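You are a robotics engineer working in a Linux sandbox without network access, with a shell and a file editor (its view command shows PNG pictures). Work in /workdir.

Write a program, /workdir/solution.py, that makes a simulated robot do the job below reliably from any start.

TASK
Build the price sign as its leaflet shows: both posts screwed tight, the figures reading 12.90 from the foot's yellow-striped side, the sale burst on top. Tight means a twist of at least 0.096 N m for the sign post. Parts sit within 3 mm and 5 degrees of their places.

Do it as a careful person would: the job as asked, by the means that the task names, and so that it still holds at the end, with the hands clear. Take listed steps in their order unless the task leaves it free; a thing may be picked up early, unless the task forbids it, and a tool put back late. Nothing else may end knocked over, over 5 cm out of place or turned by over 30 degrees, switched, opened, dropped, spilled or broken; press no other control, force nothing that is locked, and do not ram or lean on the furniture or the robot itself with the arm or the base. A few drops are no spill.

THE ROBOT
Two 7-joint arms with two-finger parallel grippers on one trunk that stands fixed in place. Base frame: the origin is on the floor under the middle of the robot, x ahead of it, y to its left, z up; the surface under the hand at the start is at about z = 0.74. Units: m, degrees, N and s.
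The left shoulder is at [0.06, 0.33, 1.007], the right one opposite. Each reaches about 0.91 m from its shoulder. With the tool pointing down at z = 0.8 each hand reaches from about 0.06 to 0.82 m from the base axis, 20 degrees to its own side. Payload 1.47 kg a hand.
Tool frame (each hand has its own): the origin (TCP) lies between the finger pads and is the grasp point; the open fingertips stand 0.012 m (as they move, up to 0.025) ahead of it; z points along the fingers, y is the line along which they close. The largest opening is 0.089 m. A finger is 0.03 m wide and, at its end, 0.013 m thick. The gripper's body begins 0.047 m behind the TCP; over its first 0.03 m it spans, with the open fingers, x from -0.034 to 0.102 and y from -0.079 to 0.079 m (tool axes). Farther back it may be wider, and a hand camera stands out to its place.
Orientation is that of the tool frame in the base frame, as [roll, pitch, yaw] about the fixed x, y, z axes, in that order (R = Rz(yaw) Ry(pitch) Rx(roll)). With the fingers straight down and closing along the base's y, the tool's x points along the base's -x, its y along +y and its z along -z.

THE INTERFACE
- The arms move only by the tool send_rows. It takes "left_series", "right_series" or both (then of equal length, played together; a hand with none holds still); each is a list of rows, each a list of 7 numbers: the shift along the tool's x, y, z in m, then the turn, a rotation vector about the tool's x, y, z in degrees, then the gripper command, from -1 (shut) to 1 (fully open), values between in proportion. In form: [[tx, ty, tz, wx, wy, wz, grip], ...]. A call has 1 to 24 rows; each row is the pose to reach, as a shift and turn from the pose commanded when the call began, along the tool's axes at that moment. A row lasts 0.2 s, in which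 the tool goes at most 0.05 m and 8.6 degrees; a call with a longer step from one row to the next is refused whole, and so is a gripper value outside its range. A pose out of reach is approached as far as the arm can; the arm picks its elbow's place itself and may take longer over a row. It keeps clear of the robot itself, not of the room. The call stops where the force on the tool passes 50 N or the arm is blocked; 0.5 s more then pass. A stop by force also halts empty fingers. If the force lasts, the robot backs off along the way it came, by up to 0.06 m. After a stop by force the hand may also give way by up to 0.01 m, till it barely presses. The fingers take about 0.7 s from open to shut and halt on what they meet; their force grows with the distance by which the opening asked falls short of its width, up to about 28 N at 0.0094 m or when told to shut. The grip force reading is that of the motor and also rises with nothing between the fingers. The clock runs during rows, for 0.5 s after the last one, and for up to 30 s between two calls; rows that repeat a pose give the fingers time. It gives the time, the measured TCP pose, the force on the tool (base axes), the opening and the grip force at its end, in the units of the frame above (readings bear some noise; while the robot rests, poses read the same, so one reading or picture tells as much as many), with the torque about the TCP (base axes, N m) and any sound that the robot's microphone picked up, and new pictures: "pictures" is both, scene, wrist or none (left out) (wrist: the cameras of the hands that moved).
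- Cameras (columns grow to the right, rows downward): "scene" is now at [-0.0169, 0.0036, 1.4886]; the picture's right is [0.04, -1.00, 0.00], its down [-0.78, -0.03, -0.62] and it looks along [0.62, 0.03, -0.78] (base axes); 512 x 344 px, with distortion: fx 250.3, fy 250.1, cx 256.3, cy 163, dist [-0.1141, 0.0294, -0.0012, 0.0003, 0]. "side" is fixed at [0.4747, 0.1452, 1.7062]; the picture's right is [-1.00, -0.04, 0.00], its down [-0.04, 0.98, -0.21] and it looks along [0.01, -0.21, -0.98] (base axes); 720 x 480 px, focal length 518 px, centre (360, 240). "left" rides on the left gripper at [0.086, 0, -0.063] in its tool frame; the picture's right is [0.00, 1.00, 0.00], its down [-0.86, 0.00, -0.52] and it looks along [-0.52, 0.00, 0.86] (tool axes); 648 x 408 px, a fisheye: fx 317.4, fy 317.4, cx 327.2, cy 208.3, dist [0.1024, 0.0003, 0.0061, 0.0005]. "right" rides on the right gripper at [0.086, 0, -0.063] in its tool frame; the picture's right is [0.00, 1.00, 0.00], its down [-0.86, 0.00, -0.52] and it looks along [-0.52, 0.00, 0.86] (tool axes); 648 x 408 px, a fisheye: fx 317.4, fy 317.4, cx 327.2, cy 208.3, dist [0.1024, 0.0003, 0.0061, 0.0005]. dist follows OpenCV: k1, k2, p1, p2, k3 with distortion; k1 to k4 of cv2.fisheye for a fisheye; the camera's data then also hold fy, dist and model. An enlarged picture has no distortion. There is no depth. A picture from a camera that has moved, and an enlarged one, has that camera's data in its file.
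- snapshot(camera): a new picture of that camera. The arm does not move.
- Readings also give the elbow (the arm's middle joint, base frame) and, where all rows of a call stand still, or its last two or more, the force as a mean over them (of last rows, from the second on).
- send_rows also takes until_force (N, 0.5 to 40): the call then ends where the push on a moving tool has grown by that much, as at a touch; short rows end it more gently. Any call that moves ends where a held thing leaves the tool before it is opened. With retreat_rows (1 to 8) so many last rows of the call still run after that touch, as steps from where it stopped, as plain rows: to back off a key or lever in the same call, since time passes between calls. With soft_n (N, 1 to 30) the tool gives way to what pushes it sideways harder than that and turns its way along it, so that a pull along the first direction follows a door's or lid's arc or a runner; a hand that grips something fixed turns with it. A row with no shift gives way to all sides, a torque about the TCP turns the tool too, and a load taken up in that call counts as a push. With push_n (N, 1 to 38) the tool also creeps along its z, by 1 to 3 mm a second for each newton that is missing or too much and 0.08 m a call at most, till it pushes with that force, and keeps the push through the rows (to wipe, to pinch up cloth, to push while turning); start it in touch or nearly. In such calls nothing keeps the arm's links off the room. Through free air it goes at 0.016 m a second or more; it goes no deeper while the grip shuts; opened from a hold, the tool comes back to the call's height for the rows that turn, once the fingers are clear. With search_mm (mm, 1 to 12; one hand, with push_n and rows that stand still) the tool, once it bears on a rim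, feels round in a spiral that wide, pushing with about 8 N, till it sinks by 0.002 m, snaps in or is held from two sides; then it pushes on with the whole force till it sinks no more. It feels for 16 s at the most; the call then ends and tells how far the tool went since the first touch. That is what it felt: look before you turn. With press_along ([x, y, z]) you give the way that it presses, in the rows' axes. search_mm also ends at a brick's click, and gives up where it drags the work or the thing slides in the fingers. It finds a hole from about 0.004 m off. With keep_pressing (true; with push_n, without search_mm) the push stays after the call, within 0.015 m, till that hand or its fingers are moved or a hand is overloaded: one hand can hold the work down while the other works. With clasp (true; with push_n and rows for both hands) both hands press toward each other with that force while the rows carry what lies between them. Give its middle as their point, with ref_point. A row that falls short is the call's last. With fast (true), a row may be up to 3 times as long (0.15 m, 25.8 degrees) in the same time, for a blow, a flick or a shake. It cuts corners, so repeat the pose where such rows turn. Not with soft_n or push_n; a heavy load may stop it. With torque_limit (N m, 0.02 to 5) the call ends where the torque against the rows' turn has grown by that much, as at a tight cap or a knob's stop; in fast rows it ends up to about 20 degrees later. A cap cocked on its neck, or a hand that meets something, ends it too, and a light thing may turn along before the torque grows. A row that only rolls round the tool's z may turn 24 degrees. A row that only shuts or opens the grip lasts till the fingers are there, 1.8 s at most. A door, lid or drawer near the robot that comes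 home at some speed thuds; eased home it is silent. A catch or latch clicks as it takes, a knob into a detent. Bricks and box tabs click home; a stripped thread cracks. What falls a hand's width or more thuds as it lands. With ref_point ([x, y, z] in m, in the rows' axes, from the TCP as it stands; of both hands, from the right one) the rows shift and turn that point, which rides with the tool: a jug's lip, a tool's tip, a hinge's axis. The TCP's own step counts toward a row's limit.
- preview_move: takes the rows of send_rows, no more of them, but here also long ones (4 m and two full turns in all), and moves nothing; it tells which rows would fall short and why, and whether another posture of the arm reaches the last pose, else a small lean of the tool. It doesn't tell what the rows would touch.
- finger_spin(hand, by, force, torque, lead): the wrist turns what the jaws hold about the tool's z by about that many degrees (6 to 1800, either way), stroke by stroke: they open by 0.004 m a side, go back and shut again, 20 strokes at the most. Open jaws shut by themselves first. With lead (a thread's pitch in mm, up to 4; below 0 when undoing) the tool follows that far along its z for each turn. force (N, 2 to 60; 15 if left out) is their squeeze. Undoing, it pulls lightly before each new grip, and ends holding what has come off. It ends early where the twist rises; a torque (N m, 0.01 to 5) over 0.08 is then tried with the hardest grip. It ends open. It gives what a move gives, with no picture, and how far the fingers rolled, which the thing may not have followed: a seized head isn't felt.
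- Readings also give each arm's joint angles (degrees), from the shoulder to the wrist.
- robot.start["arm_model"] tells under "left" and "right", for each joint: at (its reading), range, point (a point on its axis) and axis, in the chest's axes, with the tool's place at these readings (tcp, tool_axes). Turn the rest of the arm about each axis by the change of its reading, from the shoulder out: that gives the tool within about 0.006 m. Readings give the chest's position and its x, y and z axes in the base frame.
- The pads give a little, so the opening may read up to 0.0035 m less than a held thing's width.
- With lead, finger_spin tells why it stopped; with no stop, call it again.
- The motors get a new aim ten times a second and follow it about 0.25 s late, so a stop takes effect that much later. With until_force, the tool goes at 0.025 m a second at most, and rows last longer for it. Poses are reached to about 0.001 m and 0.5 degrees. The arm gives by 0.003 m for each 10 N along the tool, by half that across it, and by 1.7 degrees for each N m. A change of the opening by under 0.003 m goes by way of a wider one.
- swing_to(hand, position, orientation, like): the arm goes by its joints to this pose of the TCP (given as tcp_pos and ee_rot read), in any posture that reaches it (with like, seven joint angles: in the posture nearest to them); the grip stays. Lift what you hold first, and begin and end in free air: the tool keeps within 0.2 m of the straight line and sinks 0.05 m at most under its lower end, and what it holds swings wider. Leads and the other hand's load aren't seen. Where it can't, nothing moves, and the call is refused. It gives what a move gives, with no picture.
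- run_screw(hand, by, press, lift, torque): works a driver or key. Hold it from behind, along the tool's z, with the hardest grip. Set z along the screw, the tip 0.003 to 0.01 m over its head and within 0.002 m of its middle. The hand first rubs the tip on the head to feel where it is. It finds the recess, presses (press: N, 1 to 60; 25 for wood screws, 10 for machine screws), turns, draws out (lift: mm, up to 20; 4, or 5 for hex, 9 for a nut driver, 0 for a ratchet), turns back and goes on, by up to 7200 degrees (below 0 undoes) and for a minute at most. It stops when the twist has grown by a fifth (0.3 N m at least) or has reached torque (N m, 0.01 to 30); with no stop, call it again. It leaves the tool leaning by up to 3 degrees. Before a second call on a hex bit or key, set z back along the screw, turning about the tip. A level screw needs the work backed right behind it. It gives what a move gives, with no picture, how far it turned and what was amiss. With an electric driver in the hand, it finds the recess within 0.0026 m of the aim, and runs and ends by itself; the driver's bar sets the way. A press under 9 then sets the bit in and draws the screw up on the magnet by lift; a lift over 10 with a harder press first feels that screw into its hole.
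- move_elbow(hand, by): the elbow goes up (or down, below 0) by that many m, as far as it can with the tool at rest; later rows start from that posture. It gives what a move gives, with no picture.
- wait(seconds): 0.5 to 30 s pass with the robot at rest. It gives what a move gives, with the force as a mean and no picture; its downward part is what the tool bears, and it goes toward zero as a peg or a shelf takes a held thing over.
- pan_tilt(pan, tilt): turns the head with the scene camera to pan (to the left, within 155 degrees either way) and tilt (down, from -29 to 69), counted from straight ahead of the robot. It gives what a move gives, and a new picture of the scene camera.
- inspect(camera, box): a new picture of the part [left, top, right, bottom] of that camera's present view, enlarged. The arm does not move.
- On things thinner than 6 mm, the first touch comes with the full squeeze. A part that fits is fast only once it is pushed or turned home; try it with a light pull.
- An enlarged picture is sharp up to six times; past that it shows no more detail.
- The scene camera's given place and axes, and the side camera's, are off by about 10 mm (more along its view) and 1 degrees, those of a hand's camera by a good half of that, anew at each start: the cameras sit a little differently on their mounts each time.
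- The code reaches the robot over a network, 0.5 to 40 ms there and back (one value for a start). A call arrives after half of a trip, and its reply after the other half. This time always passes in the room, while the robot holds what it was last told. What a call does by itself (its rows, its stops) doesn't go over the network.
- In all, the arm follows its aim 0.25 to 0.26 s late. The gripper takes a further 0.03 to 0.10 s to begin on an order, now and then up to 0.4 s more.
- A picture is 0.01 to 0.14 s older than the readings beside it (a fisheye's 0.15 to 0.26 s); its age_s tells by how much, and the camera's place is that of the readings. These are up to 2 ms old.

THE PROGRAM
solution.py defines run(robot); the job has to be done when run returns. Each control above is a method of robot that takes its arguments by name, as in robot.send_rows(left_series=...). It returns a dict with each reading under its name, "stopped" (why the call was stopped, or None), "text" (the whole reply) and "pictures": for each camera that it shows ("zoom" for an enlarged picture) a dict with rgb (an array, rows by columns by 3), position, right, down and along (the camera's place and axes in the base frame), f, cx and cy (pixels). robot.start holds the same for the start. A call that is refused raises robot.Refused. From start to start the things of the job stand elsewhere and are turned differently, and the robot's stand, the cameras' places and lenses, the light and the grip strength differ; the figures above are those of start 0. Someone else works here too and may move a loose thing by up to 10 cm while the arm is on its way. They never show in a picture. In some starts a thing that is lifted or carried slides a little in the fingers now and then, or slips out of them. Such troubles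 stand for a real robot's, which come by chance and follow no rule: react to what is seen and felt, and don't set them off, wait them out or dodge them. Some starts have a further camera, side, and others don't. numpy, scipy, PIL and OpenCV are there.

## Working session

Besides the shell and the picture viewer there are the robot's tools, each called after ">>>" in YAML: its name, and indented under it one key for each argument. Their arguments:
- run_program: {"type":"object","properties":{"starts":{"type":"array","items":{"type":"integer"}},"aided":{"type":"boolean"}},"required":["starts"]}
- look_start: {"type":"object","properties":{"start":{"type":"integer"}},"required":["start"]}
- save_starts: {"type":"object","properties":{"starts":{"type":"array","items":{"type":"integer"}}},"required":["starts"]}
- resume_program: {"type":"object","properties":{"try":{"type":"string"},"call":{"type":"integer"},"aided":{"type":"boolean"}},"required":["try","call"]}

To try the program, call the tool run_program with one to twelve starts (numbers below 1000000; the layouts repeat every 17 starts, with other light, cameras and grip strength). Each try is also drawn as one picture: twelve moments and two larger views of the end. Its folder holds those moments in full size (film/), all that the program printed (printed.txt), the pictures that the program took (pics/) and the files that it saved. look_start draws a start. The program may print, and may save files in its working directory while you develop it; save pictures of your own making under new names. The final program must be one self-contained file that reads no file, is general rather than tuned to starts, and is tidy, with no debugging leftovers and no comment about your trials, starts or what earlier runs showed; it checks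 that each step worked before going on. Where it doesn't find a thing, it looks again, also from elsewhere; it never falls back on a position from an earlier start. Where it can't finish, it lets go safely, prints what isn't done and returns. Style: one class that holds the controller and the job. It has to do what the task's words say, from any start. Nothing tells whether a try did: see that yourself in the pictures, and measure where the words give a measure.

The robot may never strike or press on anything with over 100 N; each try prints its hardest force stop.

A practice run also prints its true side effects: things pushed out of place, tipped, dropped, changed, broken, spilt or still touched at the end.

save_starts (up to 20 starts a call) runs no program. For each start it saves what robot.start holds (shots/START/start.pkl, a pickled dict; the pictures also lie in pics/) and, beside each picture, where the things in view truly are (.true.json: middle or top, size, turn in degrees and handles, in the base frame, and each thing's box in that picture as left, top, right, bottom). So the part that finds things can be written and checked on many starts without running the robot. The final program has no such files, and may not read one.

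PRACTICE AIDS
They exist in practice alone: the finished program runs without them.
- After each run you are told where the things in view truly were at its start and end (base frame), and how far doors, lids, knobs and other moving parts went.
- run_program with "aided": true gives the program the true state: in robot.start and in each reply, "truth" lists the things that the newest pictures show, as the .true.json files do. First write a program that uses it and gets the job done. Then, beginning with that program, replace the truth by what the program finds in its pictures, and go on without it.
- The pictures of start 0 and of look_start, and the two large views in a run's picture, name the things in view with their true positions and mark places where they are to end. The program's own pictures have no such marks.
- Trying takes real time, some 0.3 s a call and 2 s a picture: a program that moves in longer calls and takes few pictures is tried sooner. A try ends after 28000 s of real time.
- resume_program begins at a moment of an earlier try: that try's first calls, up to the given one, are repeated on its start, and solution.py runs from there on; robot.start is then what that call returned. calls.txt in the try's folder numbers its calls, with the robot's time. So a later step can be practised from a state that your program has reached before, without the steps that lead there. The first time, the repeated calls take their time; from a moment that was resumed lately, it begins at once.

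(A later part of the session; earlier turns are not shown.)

```bash
cd /workdir && ls -la && wc -l geo.py see.py ctl.py eye.py job.py && cat build.py && cat devstub.py && cat devjob.py
```

```text
total 240
drwxr-xr-x   9 agent agent  4096 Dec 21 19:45 .
drwxr-xr-x  22 root  root   4096 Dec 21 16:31 ..
drwxr-xr-x   2 agent agent  4096 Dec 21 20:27 __pycache__
-rw-r--r--   1 agent agent  8608 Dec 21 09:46 aid.py
-rw-r--r--   1 agent agent   700 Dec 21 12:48 build.py
-rw-r--r--   1 agent agent  6857 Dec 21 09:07 core.py
-rw-r--r--   1 agent agent  9793 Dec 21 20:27 ctl.py
-rw-r--r--   1 agent agent  3316 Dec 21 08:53 dev.py
-rw-r--r--   1 agent agent  7082 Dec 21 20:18 devjob.py
-rw-r--r--   1 agent agent   109 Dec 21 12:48 devstub.py
-rw-r--r--   1 agent agent  2481 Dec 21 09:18 devx.py
-rw-r--r--   1 agent agent  2216 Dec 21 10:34 dv.py
-rw-r--r--   1 agent agent   297 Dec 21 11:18 ed.py
-rw-r--r--   1 agent agent 19917 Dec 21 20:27 eye.py
-rw-r--r--   1 agent agent  2267 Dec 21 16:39 feas.py
-rw-r--r--   1 agent agent  1041 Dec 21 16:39 feas2.py
-rw-r--r--   1 agent agent 16072 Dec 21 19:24 geo.py
-rwxr-xr-x   1 agent agent   249 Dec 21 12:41 jg.sh
-rw-r--r--   1 agent agent 22635 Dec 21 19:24 job.py
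-rw-r--r--   1 agent agent  2410 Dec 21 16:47 juggle.py
-rwxr-xr-x   1 agent agent   447 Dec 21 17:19 lg.sh
-rw-r--r--   1 agent agent   647 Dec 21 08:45 mont.py
drwxr-xr-x   2 agent agent  4096 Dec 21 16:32 my
drwxr-xr-x   3 agent agent  4096 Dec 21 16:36 old
drwxr-xr-x   2 agent agent  4096 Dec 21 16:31 pics
-rw-r--r--   1 agent agent  1399 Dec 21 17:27 rp.py
drwxr-xr-x 116 agent agent  4096 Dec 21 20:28 runs
-rw-r--r--   1 agent agent 12689 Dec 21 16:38 see.py
drwxr-xr-x  19 agent agent  4096 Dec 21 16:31 shots
-rw-r--r--   1 agent agent   991 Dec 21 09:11 show.py
-rw-r--r--   1 agent agent   109 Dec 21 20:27 solution.py
drwxr-xr-x   3 agent agent  4096 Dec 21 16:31 start0
-rw-r--r--   1 agent agent   244 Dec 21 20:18 surv.py
-rw-r--r--   1 agent agent  2879 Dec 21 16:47 t1.py
-rw-r--r--   1 agent agent   496 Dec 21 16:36 t2.py
-rw-r--r--   1 agent agent   256 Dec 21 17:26 t3.py
-rw-r--r--   1 agent agent   516 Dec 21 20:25 t4.py
-rw-r--r--   1 agent agent  5217 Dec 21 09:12 vis.py
  333 geo.py
  221 see.py
  193 ctl.py
  323 eye.py
  436 job.py
 1506 total
"""Joins the parts into one file."""
import re,sys
def rd(f): return open('/workdir/'+f).read()
def body(f):
    s=rd(f); return s[s.index('\n',s.index('\nclass ')+1)+1:].rstrip('\n')
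see=rd('see.py'); see=see[see.index('# Pictures.'):]
out=rd('geo.py').rstrip('\n')+'\n\n\n'+see.rstrip('\n')+'\n\n\nclass SignBuilder:\n    """Drives the two arms, finds and measures the things, and builds the sign."""\n\n'
out+='\n\n'.join(body(f) for f in('ctl.py','eye.py','job.py'))+'\n\n\ndef run(robot):\n    SignBuilder(robot).run()\n'
out=re.sub(r'\n *self\.log\(.*','',out)
open(sys.argv[1] if len(sys.argv)>1 else '/workdir/solution.py','w').write(out)
print(len(out.split('\n')),'lines',len(out),'chars')
import sys; sys.path.insert(0,'/workdir')
from devjob import *
def run(robot):
    d=Dev(robot); d.go(d.run)
"""Development wrapper: logs, compares with the truth when there is one, and keeps the vision inputs."""
import os
os.environ['OMP_NUM_THREADS']='1'
from job import *
import job,pickle,time,traceback,copy
cv2.setNumThreads(1)
np.set_printoptions(precision=1,suppress=True,linewidth=200)
NAMES={'5':'five','9':'nine','1':'one','0':'zero','7':'seven','2':'two'}
KEY={'foot':'sign foot','rail':'figure rail','post':'sign post','burst':'sale burst'}
def nm(t): return t.kind.name+getattr(t,'figure','')
def pz(p): return f"{(p[:3,3]*1000).round(1)} yaw {yaw_of(p):.1f} z{p[2,:3].round(2).tolist()}"
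def mixin(Base):
  class Dev(Base):
    def __init__(s,robot):
        s.f=open('log.txt','w'); s.fresh=[]; s.ncall=0; s.nsnap=0; s.lastviews=[]; super().__init__(robot)
    def log(s,*a): print(f"{s.now['t']:.0f} c{s.ncall} [{time.process_time():.0f}]",*a,file=s.f,flush=True)
    def call(s,name,**a):
        rb=s.robot
        class P:
            Refused=rb.Refused
            def __getattr__(p,n):
                def f(**k):
                    s.ncall+=1
                    try: r=getattr(rb,n)(**k)
                    except rb.Refused as e: s.log('  ! REFUSED',n,str(e)[:200]); raise
                    if r.get('pictures'): s.fresh=r.get('truth') or []
                    extra=[l[:150] for l in r['text'].split('\n') if not l.startswith(('t:','left','right','chest','head')) and 'as much as was asked' not in l and not l.startswith(('stops so far','force stops'))]
                    if n not in('inspect','snapshot','pan_tilt') and extra: s.log('  !',n,extra)
                    return r
                return f
        s.robot=P()
        try: return super().call(name,**a)
        finally: s.robot=rb
    def vs(s,t,pose=None):
        pose=t.pose if pose is None else pose
        k=f'figure {NAMES[t.figure]} tile' if t.kind is TILE and hasattr(t,'figure') else KEY.get(t.kind.name)
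        c=[x for x in s.fresh if x['name']==k]
        if not c: return ''
        m=apply(pose,t.kind.middle); x=min(c,key=lambda x:np.linalg.norm(x['centre']-m)); d=(m-x['centre'])*1000
        if abs(pose[2,2])>.9: d=d@turn(z=yaw_of(pose))[:3,:3]
        sym=360 if t.kind in(TILE,FOOT) else 180
        dy=0 if t.kind is POST else (yaw_of(pose)-x['yaw']+sym/2)%sym-sym/2
        return f"| err {d} {dy:.1f} tilt {x['tilt']} z{x['foot_top_z']}"+(' <<<<<' if np.linalg.norm(d)>2.5 else '')
    def snap(s,tag,views,thing):
        s.nsnap+=1; os.makedirs('snap',exist_ok=True)
        vv=[Record(jpg=cv2.imencode('.png',v.rgb)[1],free=cv2.imencode('.png',v.free)[1],camera=v.camera,f=v.f,centre=v.centre) for v in views]
        st={k:v for k,v in s.__dict__.items() if k not in('robot','f','overview','now','lastviews')}
        st['now']={k:v for k,v in s.now.items() if k!='pictures'}
        pickle.dump(dict(tag=tag,views=vv,thing=thing,state=st),open(f'snap/{s.nsnap:03d}_{tag}_{nm(thing).replace(" ","")}.pkl','wb')); return s.nsnap
    def view(s,*a):
        v=super().view(*a); s.lastviews.append(v); return v
    def traced(s,tag,thing,f):
        s.lastviews=[]; before=(thing.pose,thing.lost,s.load and s.load.grasp); r=f(); after=(thing.pose,thing.lost,s.load and s.load.grasp)
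        thing.pose,thing.lost=before[:2]
        if s.load: s.load.grasp=before[2]
        n=s.snap(tag,s.lastviews,thing)
        thing.pose,thing.lost=after[:2]
        if s.load: s.load.grasp=after[2]
        return r,n
    def spot(s,t,*a):
        super().spot(t,*a); s.log('spot',nm(t),pz(t.pose),s.vs(t))
    def survey(s,*a):
        try: return super().survey(*a)
        except Exception as e: s.log('MISHAP survey',repr(e)); raise
    def calibrate(s,h):
        def f():
            try: return super(Dev,s).calibrate(h)
            except Mishap as e: return e
        v,n=s.traced('cal',s.foot,f); m=s.mounts[h]
        if isinstance(v,Mishap): s.log('cal',n,'FAILED',[round(float(agreement(s.lastviews,t,s.others())[0]),2) for t in(s.foot,s.rail,s.rack)],s.vs(s.foot),s.vs(s.rail)); raise v
        s.log('cal',n,h,len(v),m[:3,3]*1000,turn_of(m).round(2).tolist(),[round(float(agreement(v,t,s.others())[0]),2) for t in(s.foot,s.rail,s.rack)],s.vs(s.foot),s.vs(s.rail)); return v
    def read_rack(s,v):
        s.snap('rack',v,s.rack)
        r=super().read_rack(v); s.log('rack',{f:(round(apply(inverse(s.rack.pose),p[:3,3])[0]/.067+2.5),round(float(legibility(v,p,f,s.others())),2)) for f,p in r.items()},'head',s.mounts['scene'][:3,3]*1000,turn_of(s.mounts['scene'])); return r
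    def examine(s,t):
        r,n=s.traced('exam',t,lambda:super(Dev,s).examine(t))
        s.log('exam',n,nm(t),s.hand[0],r,len(s.lastviews),'share %.2f'%agreement(s.lastviews,t,s.others(t))[0] if s.lastviews else '',pz(t.pose),s.vs(t)); return r
    def glance(s,t):
        p=t.pose; r,n=s.traced('conf',t,lambda:super(Dev,s).glance(t))
        s.log('conf',n,nm(t),'None' if r>.62 else 'LOW','share %.2f'%r,'moved %.1f %.1f'%(gap(p,t.pose)[0]*1000,gap(p,t.pose)[1]),s.vs(t)); return r
    def best_slide(s,t,o):
        m=super().best_slide(t,o); s.log('SLIDE',nm(t),m and (m.hand,m.way*1000,'lean %.0f'%np.degrees(np.arccos(-m.press[2,2]))),'from',middle_of(t)*1000); return m
    def travel(s,g):
        r=super().travel(g)
        if not r: s.log('  UNREACHED',s.hand,pz(g),s.reading('joint angles'),arm_solve(s.arms[s.hand],g[None])[0][0])
        return r
    def likely(s,t,g,*a):
        r=super().likely(t,g,*a); s.log('likely',nm(t),[(round(float(next(x[0] for x in g if x[1] is p)),2),(apply(p,t.kind.middle)*1000).round().astype(int).tolist()) for p in r]); return r
    def gauge(s,c=''):
        t=s.load.part; g=s.load.grasp; r,n=s.traced('gauge',t,lambda:super(Dev,s).gauge()); d=g@inverse(s.load.grasp); p=s.tool()@inverse(s.load.grasp)
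        s.log('gauge',n,nm(t),c,r,'share %.2f'%agreement(s.lastviews,Record(kind=t.kind,pose=p),s.others(t))[0],d[:3,3]*1000,turn_of(d),s.vs(t,p)); return r
    def take(s,t,m):
        s.log('TAKE',nm(t),m.hand,'cost %.1f'%m.cost,'final' if m.final else 'rest '+pz(m.goal),'firm' if m.grasp.firm else 'side','lean %.0f'%np.degrees(np.arccos(min(1,-m.grasp.pose[2,2])))); super().take(t,m)
    def jaws(s,o):
        w=super().jaws(o)
        if o==0: s.log('  shut',w,s.reading('wrist_force'))
        return w
    def line(s,g,*a,**k):
        r=super().line(g,*a,**k)
        if r and 'until_force' in k: s.log('  touch %.1f above aim'%(1000*(s.tool()[2,3]-g[2,3])))
        return r
    def lower(s,t,m,p):
        g=p@s.load.grasp; r=super().lower(t,m,p); s.log('  lower',nm(t),r,'off',(s.tool()-g)[:3,3]@p[:3,:3]*1000); return r
    def check(s,t):
        r=super().check(t)
        if t.placed: s.log('PLACED',nm(t))
        return r
    def best_pull(s):
        p=super().best_pull(); s.log('PULL',s.hardship(s.foot.pose),s.stretch(s.foot.pose),p and (p.hand,p.way*1000,p.blocked,round(p.cost,1))); return p
    def go(s,f):
        try: f()
        except Exception as e: s.log('EXC',traceback.format_exc()); print('EXC',repr(e))
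        s.log('END',[nm(p) for p in s.steps if not p.placed])
  return Dev
Dev=mixin(Job)
```

```bash
cd /workdir && cat geo.py && cat ctl.py
```

```text
"""Builds the price sign: two posts, the rail, the figures 12.90 and the sale burst."""
from contextlib import suppress
from itertools import product

import cv2
import numpy as np
from scipy.optimize import linear_sum_assignment
from scipy.spatial.transform import Rotation

TABLE = 0.74
TRUNK_FRONT = 0.14
FULL_OPENING = 0.089
FINGERTIP = 0.025
HANDS = ("left", "right")


class Record:
    """A few named values."""

    def __init__(self, **values):
        self.__dict__.update(values)


class Mishap(Exception):
    """A step went wrong; it can be tried again."""


class Unfinished(Exception):
    """The job cannot go on."""


# Poses are 4 x 4 matrices; lengths are in metres and angles in degrees.

inverse = np.linalg.inv


def shift(x=0.0, y=0.0, z=0.0):
    pose = np.eye(4)
    pose[:3, 3] = x, y, z
    return pose


def turn(x=0.0, y=0.0, z=0.0):
    pose = np.eye(4)
    pose[:3, :3] = Rotation.from_rotvec([x, y, z], degrees=True).as_matrix()
    return pose


def apply(pose, points):
    return np.asarray(points) @ pose[:3, :3].T + pose[:3, 3]


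def turn_of(pose):
    return Rotation.from_matrix(pose[:3, :3]).as_rotvec(degrees=True)


def yaw_of(pose):
    return np.degrees(np.arctan2(pose[1, 0], pose[0, 0]))


def gap(first, second):
    """Distance and angle between two poses."""
    step = inverse(first) @ second
    return np.linalg.norm(step[:3, 3]), np.linalg.norm(turn_of(step))


def is_near(first, second, distance, angle):
    return np.less(gap(first, second), (distance, angle)).all()


def alike(poses, pose, distance):
    """Which of the poses are within the distance of this one, and turned nearly as it is."""
    return (np.linalg.norm(poses[:, :3, 3] - pose[:3, 3], axis=1) < distance) & ((poses * pose)[:, :3, :3].sum((1, 2)) > 2.95)


def unit(vectors):
    return vectors / np.linalg.norm(vectors, axis=-1, keepdims=True)


def ramp(value, low, high):
    return np.clip((value - low) / (high - low), 0, 1)


def between(start, goal, step):
    """Poses on the straight way to the goal, at most a row apart."""
    way, swing = goal[:3, 3] - start[:3, 3], turn_of(inverse(start) @ goal)
    count = int(np.ceil(max(1, np.linalg.norm(way) / step, np.linalg.norm(swing) / 7)))
    return [shift(*way * t) @ start @ turn(*swing * t) for t in np.arange(1, count + 1) / count]


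def hand_pose(point, azimuth, lean=0.0):
    """Fingers down at the point, the camera towards the azimuth, the body leaning to that side."""
    return shift(*point) @ turn(z=azimuth) @ turn(x=180) @ turn(y=-lean)


HAND_CAMERA = shift(0.086, 0, -0.063) @ turn(y=-31.1) @ turn(z=90)


def view_pose(point, azimuth, elevation, distance):
    """The tool pose at which the hand's camera looks at the point."""
    pose = hand_pose(point, azimuth, 58.9 - elevation)
    camera = pose @ HAND_CAMERA
    return shift(*(point - camera[:3, 2] * distance - camera[:3, 3])) @ pose


def fingertip(opening):
    """How far the fingertips stand ahead of the tool's origin; they swing back as they open."""
    return FINGERTIP - 2.7 * max(0, opening - 0.02) ** 2


def hand_spheres(opening):
    """Balls (x, y, z, radius) in the tool frame that fill the fingers, and the rest of the hand."""
    tip = fingertip(opening)
    finger = [(0.0125, 0.003, 0.003, 0.003), (0.0125, 0.003, 0.012, 0.003), (0.0125, 0.003, 0.025, 0.003),
              (0.009, 0.007, 0.017, 0.007), (0.009, 0.007, 0.032, 0.007), (0.007, 0.01, 0.047, 0.009)]
    fingers = [(i * x, j * (opening / 2 + y), tip - z, r) for x, y, z, r in finger for i in (-1, 0, 1) for j in (-1, 1)]
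    halves = [(0, opening / 2 + 0.022, tip - 0.063, 0.011), (0, 0.072, -0.056, 0.012), (0, 0.076, -0.072, 0.013),
              (0.012, 0.034, -0.064, 0.019), (-0.012, 0.034, -0.064, 0.019), (0, 0.018, -0.1, 0.037)]
    body = [(x, j * y, z, r) for x, y, z, r in halves for j in (-1, 1)]
    body += [(0.012, 0, -0.064, 0.019), (-0.012, 0, -0.064, 0.019), (-0.04, 0, -0.103, 0.028), (0.09, 0, -0.08, 0.027),
             (0.055, 0, -0.105, 0.015), (0, 0, -0.155, 0.055), (0, 0, -0.21, 0.06)]
    return np.array(fingers), np.array(body)


def arm_chain(arm, angles):
    """For each set of joint angles: the joints' points, their axes and the tool pose."""
    rotation, offset = np.tile(np.eye(3), (len(angles), 1, 1)), np.zeros((len(angles), 3))
    points, axes = [], []
    for point, axis, change in zip(arm.points, arm.axes, np.radians(angles - arm.at).T):
        points.append(rotation @ point + offset)
        axes.append(rotation @ axis)
        rotation = rotation @ Rotation.from_rotvec(change[:, None] * axis).as_matrix()
        offset = points[-1] - rotation @ point
    tool = np.tile(np.eye(4), (len(angles), 1, 1))
    tool[:, :3, :3], tool[:, :3, 3] = rotation @ arm.tool, rotation @ arm.tcp + offset
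    return np.stack(points, 1), np.stack(axes, 1), tool


def arm_solve(arm, poses):
    """Joint angles with the elbow up for each tool pose, and the degrees left to the nearest limit."""
    goal, goal_z = poses[:, :3, 3], poses[:, :3, 2]
    way = goal - 0.25 * goal_z - arm.points[0]
    angles = np.tile([0.0, 25.0, -20.0, 95.0, 0.0, 70.0, 0.0], (len(poses), 1))
    angles[:, 0] = arm.axes[0][2] * np.degrees(np.arctan2(way[:, 1], way[:, 0])) + 20
    free = [0, 1, 3, 4, 5]
    for _ in range(16):
        points, axes, tool = arm_chain(arm, angles)
        tcp, z = tool[:, :3, 3], tool[:, :3, 2]
        error = np.hstack([goal - tcp, 0.2 * (goal_z - z)])
        slope = np.dstack([np.cross(axes, tcp[:, None] - points), 0.2 * np.cross(axes, z[:, None])])[:, free]
        step = np.linalg.solve(slope @ slope.transpose(0, 2, 1) + 2e-4 * np.eye(5), slope @ error[..., None])[..., 0]
        angles[:, free] += np.degrees(step / np.maximum(1, np.abs(step).max(1, keepdims=True) / 0.35))
        angles[:, 3] = np.maximum(angles[:, 3], 30)
    x, goal_x = tool[:, :3, 0], poses[:, :3, 0]
    angles[:, 6] = np.degrees(np.arctan2((np.cross(x, goal_x) * axes[:, 6]).sum(1), (x * goal_x).sum(1)))
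    spare = np.minimum(np.minimum(angles - arm.range[:, 0], arm.range[:, 1] - angles).min(1) - 8, angles[:, 3] - 38)
    return angles, np.where(np.abs(error).max(1) < 1e-3, spare, -1)


# The things. Each has its origin under its middle, x along its width and its front towards -y.

def block(length, width, bottom, top, x=0.0, y=0.0):
    return np.array([(x + i * length / 2, y + j * width / 2, z) for i in (-1, 1) for j in (-1, 1) for z in (bottom, top)])


def rod(radius, bottom, top, x=0.0):
    return np.array([(x + radius * np.cos(a), radius * np.sin(a), z) for a in np.radians(range(0, 360, 30)) for z in (bottom, top)])


def star():
    """The burst's head: its core and its twelve spikes."""
    angles = np.radians(range(0, 360, 15))
    reach = np.tile([1, 0.76], 12)
    rim = np.c_[0.056 * reach * np.cos(angles), 0.0952 + 0.0338 * reach * np.sin(angles)]
    pieces = [rim[1::2]] + [rim[[i - 1, i, i + 1]] for i in range(0, 24, 2)]
    return [np.array([(x, y, z) for x, z in piece for y in (-0.002, 0.002)]) for piece in pieces]


def pinch(tip, azimuth, lean, width=0.0):
    """A grasp with the fingertips at that point of the part."""
    return hand_pose(tip, azimuth, lean) @ shift(z=-fingertip(width))


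def side_grasps(azimuth, heights, beyond, width, leans, frame=np.eye(4)):
    """Slanting grasps for a part that has fallen over; the fingertips' corners reach so far beyond its middle."""
    grasps = []
    for side, height, lean, sign in product((azimuth, azimuth + 180), heights, leans, (-1, 1)):
        corner = 0.0125 * abs(np.cos(np.radians(lean))) + 0.003 * (1 - np.sin(np.radians(lean)))
        tip = apply(turn(z=side), (sign * (corner - beyond), 0, height))
        grasps.append(Record(pose=frame @ pinch(tip, side, sign * lean, width), width=width, opening=width + 0.008, firm=False))
    return grasps


# Poses in which the shut fingertips, or their lower corner, press on the origin.
PRESSES = np.array([hand_pose((0, 0, 0), azimuth, lean) @ shift(-0.0125 * np.sign(lean), 0, -FINGERTIP)
                    for azimuth, lean in product(range(0, 360, 20), (0, -20, 20, -35, 35, -50, 50, -65, 65))])


def top_grasps(poses, width, firm=True):
    return [Record(pose=pose, width=width, opening=width + (0.016 if firm else 0.01), firm=firm) for pose in poses]


def kind_of(name, solids, looks, attitudes=(np.eye(4),), **traits):
    """A kind of thing: the convex solids it fills, those that show in each tint, and the ways it can stand or lie."""
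    corners = np.vstack(solids)
    middle = (corners.min(0) + corners.max(0)) / 2
    boxes = np.array([(solid.min(0), solid.max(0)) for solid in solids])
    marks = np.vstack([list(product(*(np.linspace(a, b, int((b - a) / 0.015) + 2) for a, b in zip(*boxes[0])))), corners])
    return Record(**dict(dict(shade=-1.0, fallen_looks=looks, least_share=0.42, weight=middle, face=0.004, play=0.0, flips=[turn(z=0), turn(z=180)], grasps=[]), **traits),
                  name=name, solids=solids, looks=looks, corners=corners, middle=middle,
                  radius=np.linalg.norm(corners - middle, axis=1).max(),
                  boxes=boxes, marks=np.unique(marks.round(4), axis=0),
                  attitudes=[shift(*-apply(way, middle)[:2], -apply(way, corners)[:, 2].min()) @ way for way in attitudes])


def is_upright(pose):
    return pose[2, 2] > 0.7


def looks_of(kind, pose):
    return kind.looks if is_upright(pose) else kind.fallen_looks


def middle_of(thing):
    return apply(thing.pose, thing.kind.middle)


STUDS = (-0.06, 0.06)
SOCKETS = dict(zip("1290", (-0.0787, -0.034, 0.034, 0.0787)))
PEGS = (-0.04, 0.04)
RACK_SLOTS = 0.067 * (np.arange(6) - 2.5)
FOOT_TOP, POST_BODY, THREAD, SOCKET_FLOOR, HOLDER_FLOOR = 0.017, 0.07, 0.004, 0.015, 0.008
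FOOT_TRAIL = 0.135
HOVER = 0.03
RAISING = (40, 50, 60, 70, 80)
UPRIGHT, FLAT = np.eye(4), turn(x=90)

FOOT = kind_of(
    "foot", [block(0.199, 0.09, 0, 0.016)] + [block(0.008, 0.008, 0, 0.029, x) for x in STUDS],
    dict(dark=[block(0.199, 0.0776, 0, 0.016, y=0.0058)],
         yellow=[block(0.184, 0.012, 0.016, 0.0165, y=-0.039), block(0.184, 0.0003, 0.0075, 0.0165, y=-0.045)]),
    shade=0.006, flips=[UPRIGHT])

POST_SOLIDS = [rod(0.01, 0, POST_BODY), rod(0.004, POST_BODY, 0.083)]
POST_GLEAM = [rod(0.0079, 0.0005, 0.0695, 0.0032), rod(0.0032, POST_BODY, 0.082, 0.0013)]  # a lying post mirrors the ceiling here
POST = kind_of(
    "post", POST_SOLIDS, dict(pale=[rod(0.01, POST_BODY - 0.0004, POST_BODY)]), (UPRIGHT, turn(y=-90)),
    fallen_looks=dict(pale=POST_GLEAM), depth=0.012, turns=range(0, 360, 30),
    grasps=top_grasps([pinch((0, 0, 0.02), a, 0) for a in range(0, 360, 30)], 0.02)
    + side_grasps(0, [0.038], 0.008, 0.02, RAISING) + side_grasps(0, [0.012, 0.035, 0.058], 0.003, 0.02, (60, 90, 120)))

RAIL_SOLIDS = [block(0.2035, 0.0216, 0, 0.017), block(0.0193, 0.0113, 0.017, 0.039)]
RAIL_SOLIDS += [block(0.0425, 0.0112, 0.017, 0.0295, x) for x in SOCKETS.values()]
RAIL = kind_of(
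    "rail", RAIL_SOLIDS, dict(red=RAIL_SOLIDS), (UPRIGHT, FLAT), depth=0.013, turns=(0, 180), weight=np.array([0, 0, 0.01]),
    grasps=top_grasps([pinch((0, 0, 0.019 + 0.016 * abs(np.sin(np.radians(lean)))), a, lean)
                       for a in (0, 180) for lean in (0, 12, -12, -24, -36)], 0.0115)
    + top_grasps([pinch((x, 0, 0.019), a, 0) for x in (-0.034, 0.034) for a in (0, 180)], 0.0112, firm=False)
    + side_grasps(90, [0.0435], 0.009, 0.0193, (62, 70, 78)))

TILE_SOLIDS = [block(0.036, 0.0045, 0, 0.056)]
TILE = kind_of(
    "tile", TILE_SOLIDS, dict(pale=TILE_SOLIDS), (UPRIGHT, FLAT, turn(y=90)), depth=0.015, turns=(0,), play=2.0, face=0.013,
    flips=[turn(z=a) @ way for a in (0, 180) for way in (UPRIGHT, shift(z=0.056) @ turn(y=180))],
    grasps=top_grasps([pinch((0, 0, 0.0185 + abs(lean) / 4000), a, lean) for a in (0, 180) for lean in (0, 12, -12, 24, -24, -36)], 0.0045)
    + top_grasps([pinch((0, 0, 0.031), a, lean) @ shift(z=0.006) for a in (0, 180) for lean in (-130, -90, -50, 50, 90, 130)], 0.0045, firm=False)
    + side_grasps(90, [0.033], 0.0018, 0.036, RAISING) + side_grasps(90, [0.023], 0.0018, 0.036, (120, 130, 140))
    + side_grasps(90, [0.008, 0.028, 0.048], 0.0012, 0.036, [90])
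    + side_grasps(90, [0], 0.0012, 0.056, (45, 65, 90, 115, 135), shift(z=0.028) @ turn(y=90)))

BURST_SOLIDS = [block(0.012, 0.004, 0, 0.07)] + star()
BURST = kind_of(
    "burst", BURST_SOLIDS, dict(yellow=BURST_SOLIDS), (UPRIGHT, FLAT), depth=0.025, turns=(0, 180), play=2.5, weight=np.array([0, 0, 0.089]), face=0.022,
    grasps=top_grasps([pinch((0, 0, 0.094), a, lean) @ shift(z=0.02 - abs(lean) / 2000)
                       for a in (0, 180) for lean in (0, 15, -15, -30, -40, -50, -60)], 0.004)
    + side_grasps(90, [0.045], 0.0016, 0.012, RAISING + (90, 105, 120, 135)) + side_grasps(90, [0.025], 0.0012, 0.012, (90, 120)))

RACK = kind_of("tile rack", [block(0.41, 0.03, 0, HOLDER_FLOOR)] + [block(0.044, 0.013, 0, 0.023, x) for x in RACK_SLOTS], {})
HOLDER = kind_of("post holder", [block(0.13, 0.05, 0, HOLDER_FLOOR)] + [block(0.008, 0.008, 0, 0.02, x) for x in PEGS], {})
STAND = kind_of("burst stand", [block(0.06, 0.04, 0, HOLDER_FLOOR), block(0.026, 0.018, 0, 0.034)], {})
RACKED_TILES = [block(0.036, 0.0045, 0.02, 0.064, x) for x in RACK_SLOTS]
PEGGED_POSTS = [solid + (x, 0, HOLDER_FLOOR) for solid in POST_SOLIDS for x in PEGS]
STANDING_BURST = [solid + (0, 0, HOLDER_FLOOR) for solid in BURST_SOLIDS]
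FULL_RACK = kind_of("row of tiles", RACK.solids + RACKED_TILES, dict(pale=RACKED_TILES))
FULL_HOLDER = kind_of("pair of posts", HOLDER.solids + PEGGED_POSTS, dict(pale=[rod(0.01, 0.0776, 0.078, x) for x in PEGS]), least_share=0.56)
FULL_STAND = kind_of("burst in its stand", STAND.solids + STANDING_BURST, dict(yellow=STANDING_BURST), play=BURST.play)
LEAFLET = kind_of("leaflet", [block(length, 0.02, -0.01, 0.3, y=0.01) for length in (0.43, 1.4)],
                  dict(pale=[block(0.42, 0, 0, 0.03)], ink=[block(0.135, 0, 0.03, 0.092, 0.125)]), flips=[UPRIGHT])
LEAFLET.attitudes = [turn(x=-27)]

# The centre lines of the printed figures, in millimetres across and up the tile.
STROKES = {
    "0": [(0, 49), (5, 47), (8, 41), (8, 29), (5, 23), (0, 21), (-5, 23), (-8, 29), (-8, 41), (-5, 47), (0, 49)],
    "1": [(-5, 44), (1, 49), (1, 21)],
    "2": [(-7, 44), (-4, 48), (0, 49), (5, 47), (7, 42), (5, 36), (-8, 21), (8, 21)],
    "5": [(7, 49), (-6, 49), (-7, 37), (0, 39), (6, 36), (8, 30), (5, 23), (0, 21), (-7, 24)],
    "7": [(-8, 49), (8, 49), (-2, 21)],
    "9": [(8, 41), (5, 35), (0, 33), (-5, 35), (-8, 41), (-5, 47), (0, 49), (5, 47), (8, 41), (8, 28), (5, 23), (0, 21), (-6, 24)],
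}


def sits(kind, pose, place):
    """Whether a part with this measured pose is in that place."""
    step = inverse(place) @ pose
    angle = np.degrees(np.arccos(min(1, step[2, 2]))) if kind is POST else np.linalg.norm(turn_of(step))
    return np.hypot(*step[:2, 3]) < 0.004 and abs(apply(step, kind.middle)[2] - kind.middle[2]) < 0.0035 and angle < 6


def unrolled(pose):
    """A fallen post's pose with its x axis on top."""
    return pose if is_upright(pose) else pose @ turn(z=np.degrees(np.arctan2(pose[2, 1], pose[2, 0])))


def set_on(kind, pose, height):
    """The pose raised or lowered till the thing's lowest corner is at that height."""
    return shift(z=height - apply(pose, kind.corners)[:, 2].min()) @ pose


def laid_level(kind, pose):
    """The pose turned about the thing's middle till its steepest axis is plumb."""
    axis = pose[:3, np.argmax(np.abs(pose[2, :3]))]
    middle = apply(pose, kind.middle)
    return shift(*middle) @ turn(*np.degrees(np.cross(axis * np.sign(axis[2]), (0, 0, 1)))) @ shift(*-middle) @ pose


def levelled(kind, pose):
    """The pose set level on the table, a holder's plate or the foot, if it nearly is so."""
    level = laid_level(kind, pose)
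    for height in (0, HOLDER_FLOOR, 0.016):
        resting = set_on(kind, level, TABLE + height)
        if np.linalg.norm(apply(resting, kind.corners) - apply(pose, kind.corners), axis=1).max() < 0.005:
            return resting
    return None
from see import *


class Controller:
    def __init__(self, robot):
        self.robot = robot
        self.now = robot.start
        chest = np.array(self.now["chest position"])
        self.arms = {hand: Record(
            at=np.array(model["at"]), range=np.array(model["range"]), points=model["point"] + chest,
            axes=model["axis"] / np.linalg.norm(model["axis"], axis=1, keepdims=True), tcp=model["tcp"] + chest,
            tool=Rotation.from_matrix(np.transpose(model["tool_axes"])).as_matrix())
            for hand, model in robot.start["arm_model"].items()}
        self.lenses = {camera: Record(f=picture["f"], centre=np.array([picture["cx"], picture["cy"]]), size=picture["rgb"].shape[1::-1])
                       for camera, picture in robot.start["pictures"].items()}
        self.mounts = {camera: np.eye(4) for camera in ("scene", *HANDS)}
        self.opening = dict.fromkeys(HANDS, FULL_OPENING)
        self.shunned = {hand: [] for hand in HANDS}
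        self.hand, self.load, self.head, self.overview = HANDS[0], None, None, None
        self.things, self.steps, self.within_reach = [], [], False

    # Moving the arms

    def call(self, name, **arguments):
        reply = getattr(self.robot, name)(**arguments)
        if "left_tcp_pos" in reply:
            self.now = reply
        if self.load:
            part = self.load.part
            part.pose = self.tool() @ inverse(self.load.grasp)
            if abs(self.reading("gripper_width") - self.load.width) > 0.0038:
                part.pose, part.lost, self.load = set_on(part.kind, part.pose, TABLE), True, None
                raise Mishap(f"the {part.kind.name} slipped out of the fingers")
        return reply

    def reading(self, name, hand=None):
        return np.array(self.now[f"{hand or self.hand}_{name}"])

    def tool(self, hand=None):
        pose = shift(*self.reading("tcp_pos", hand))
        pose[:3, :3] = Rotation.from_euler("xyz", self.reading("ee_rot", hand), degrees=True).as_matrix()
        return pose

    def rows(self, path, **options):
        """Sends the poses as rows; returns why the call was stopped, if it was."""
        back, grip = inverse(self.tool()), 2 * self.opening[self.hand] / FULL_OPENING - 1
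        series = [[float(v) for v in (*(back @ pose)[:3, 3], *turn_of(back @ pose), grip)] for pose in path]
        return self.call("send_rows", **{self.hand + "_series": series}, **options)["stopped"]

    def line(self, goal, step=0.02, **options):
        """Goes straight to the goal; returns why it was stopped, if it was."""
        path = between(self.tool(), goal, step) + [goal]
        for first in range(0, len(path), 24):
            stage = path[first:first + 24]
            if stopped := self.rows(stage, **options):
                return stopped
            if not is_near(self.tool(), stage[-1], 0.025, 1.5):
                return "out of reach"
        return None

    def rise(self, height):
        self.line(shift(z=height) @ self.tool(), 0.01)

    def settle(self, goal):
        """Goes straight to the goal and takes out what error is left."""
        for _ in range(3):
            if not is_near(self.tool(), goal, 0.0006, 0.5):
                self.line(goal, 0.012)
        if not is_near(self.tool(), goal, 0.005, 3):
            self.shunned[self.hand].append((goal, 3))
            raise Mishap(f"the {self.hand} hand did not get there")

    def jaws(self, opening):
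        self.opening[self.hand] = min(opening, FULL_OPENING)
        self.rows([self.tool()] * 2)
        return self.reading("gripper_width")

    def swing(self, goal):
        """Goes to the goal by the joints, in two halves if the arm finds no way in one; returns whether it got there."""
        arm = self.arms[self.hand]
        angles = arm_solve(arm, goal[None])[0]
        halfway = (angles + self.reading("joint angles")) / 2
        for stages in ([(goal, angles)], [(arm_chain(arm, halfway)[2][0], halfway), (goal, angles)]):
            with suppress(self.robot.Refused):
                for pose, like in stages:
                    orientation = Rotation.from_matrix(pose[:3, :3]).as_euler("xyz", degrees=True).tolist()
                    if self.call("swing_to", hand=self.hand, position=pose[:3, 3].tolist(), orientation=orientation, like=like[0].tolist())["stopped"]:
                        return False
                return not self.rows([self.tool()])
        return False

    def travel(self, goal):
        """Takes the hand to the goal, as high over the things on the table as is needed; returns whether it got there."""
        arm, start = self.arms[self.hand], self.tool()

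        def raised(pose, rise):
            inward = (arm.points[0] - pose[:3, 3]) * (1, 1, 0)
            return shift(*inward * max(0, rise - 0.04) * 0.6) @ shift(z=rise) @ pose

        def room(rises):
            first, last = raised(start, rises[0]), raised(goal, rises[1])
            ends, spare = arm_solve(arm, np.array([first, last]))
            if spare[1] < 0 or (rises[0] and spare[0] < 0):
                return -1
            if not rises[0]:
                ends[0] = self.reading("joint angles")
            legs = arm_solve(arm, np.array(between(start, first, 0.02) + between(goal, last, 0.02)))[0]
            on_arc, on_legs = (np.min(self.clearance(self.hand, angles, self.opening[self.hand], load=self.load))
                               for angles in (np.linspace(*ends, 40), legs))
            return min(on_arc, on_legs + 0.02)

        rooms = {}
        for rises in sorted(product((0, 0.04, 0.09, 0.15), repeat=2), key=sum):
            rooms[rises] = room(rises)
            if rooms[rises] > 0.025:
                break
        rises = max(rooms, key=lambda rises: rooms[rises] - 0.02 * sum(rises))
        if rises[0]:
            self.line(raised(start, rises[0]))
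        if self.swing(raised(goal, rises[1])) and rises[1]:
            self.line(goal)
        if is_near(self.tool(), goal, 0.015, 6):
            return True
        self.shunned[self.hand].append((goal, np.inf))
        return False

    def reach(self, goal):
        if not self.travel(goal):
            raise Mishap(f"the {self.hand} hand did not get there")

    def rest_pose(self, hand):
        side = 1 if hand == "left" else -1
        return hand_pose((0.25, 0.36 * side, 1.08), -120 * side)

    def park(self):
        if gap(self.tool(), self.rest_pose(self.hand))[0] > 0.02:
            self.reach(self.rest_pose(self.hand))

    def use(self, hand):
        """Makes this the working hand, unless the other one holds a part; the other one gets out of the way."""
        if hand != self.hand and not self.load:
            self.park()
            self.hand = hand

    # Room and reach

    def nearer_hand(self, point):
        return min(HANDS, key=lambda hand: np.linalg.norm(self.arms[hand].points[0] - point))

    def others(self, *parts):
        """The things whose places are known, without these."""
        return [thing for thing in self.things if not thing.lost and not any(thing is part for part in parts)]

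    def distances(self, points, without=(), table=True):
        """Distance of each point from the table and the things on it."""
        nearest = points[..., 2] - TABLE if table else np.full(points.shape[:-1], np.inf)
        for thing in self.others(*without, self.load and self.load.part):
            near = np.linalg.norm(points - middle_of(thing), axis=-1) < thing.kind.radius + 0.11
            local = apply(inverse(thing.pose), points[near])[:, None]
            beyond = np.maximum(thing.kind.boxes[:, 0] - local, local - thing.kind.boxes[:, 1])
            nearest[near] = np.minimum(nearest[near], np.linalg.norm(np.maximum(beyond, 0), axis=-1).min(1))
        return nearest

    def outside(self, points):
        """How far each point lies outside the outline round all the things on the table."""
        ways = rod(1, 0, 0)[::2].T
        corners = np.vstack([apply(thing.pose, thing.kind.solids[0]) for thing in self.others()])
        return (points @ ways - (corners @ ways).max(0)).max(-1)

    def clearance(self, hand, angles, opening, target=None, load=None):
        """For each posture, the room round the fingers and their load, and round the hand and arm."""
        joints, _, tools = arm_chain(self.arms[hand], angles)
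        fingers, body = hand_spheres(opening)
        if load:
            corners = apply(inverse(load.grasp), load.part.kind.corners)
            fingers = np.vstack([fingers, np.c_[corners, np.zeros(len(corners))]])
        near, far = (balls[:, :3] @ tools[:, :3, :3].transpose(0, 2, 1) + tools[:, None, :3, 3] for balls in (fingers, body))
        share = np.linspace(0, 1, 6)[:, None]
        forearm = joints[:, 3:4] * (1 - share) + joints[:, 5:6] * share
        return ((self.distances(near, [target]) - fingers[:, 3]).min(1),
                np.minimum((np.minimum(self.distances(far), far[..., 0] - TRUNK_FRONT) - body[:, 3]).min(1), self.distances(forearm).min(1) - 0.07))

    def strain(self, hand, poses, opening, target=None, margin=0.0, load=None):
        """What it costs to put the tool at each pose: endless where it is out of reach or would collide."""
        angles, spare = arm_solve(self.arms[hand], poses)
        cost, reached = np.full(len(poses), np.inf), spare > 0
        if reached.any():
            fingers, body = np.array(self.clearance(hand, angles[reached], opening, target, load)) - margin
            tight = ramp(fingers, 0.004, 0) + 2 * ramp(body, 0.03, 0) ** 2 + ramp(spare[reached], 25, 0) ** 2
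            cost[reached] = np.where((fingers > 0) & (body > 0.002), tight, np.inf)
        for pose, penalty in self.shunned[hand]:
            cost[alike(poses, pose, 0.03)] += penalty
        return cost
```

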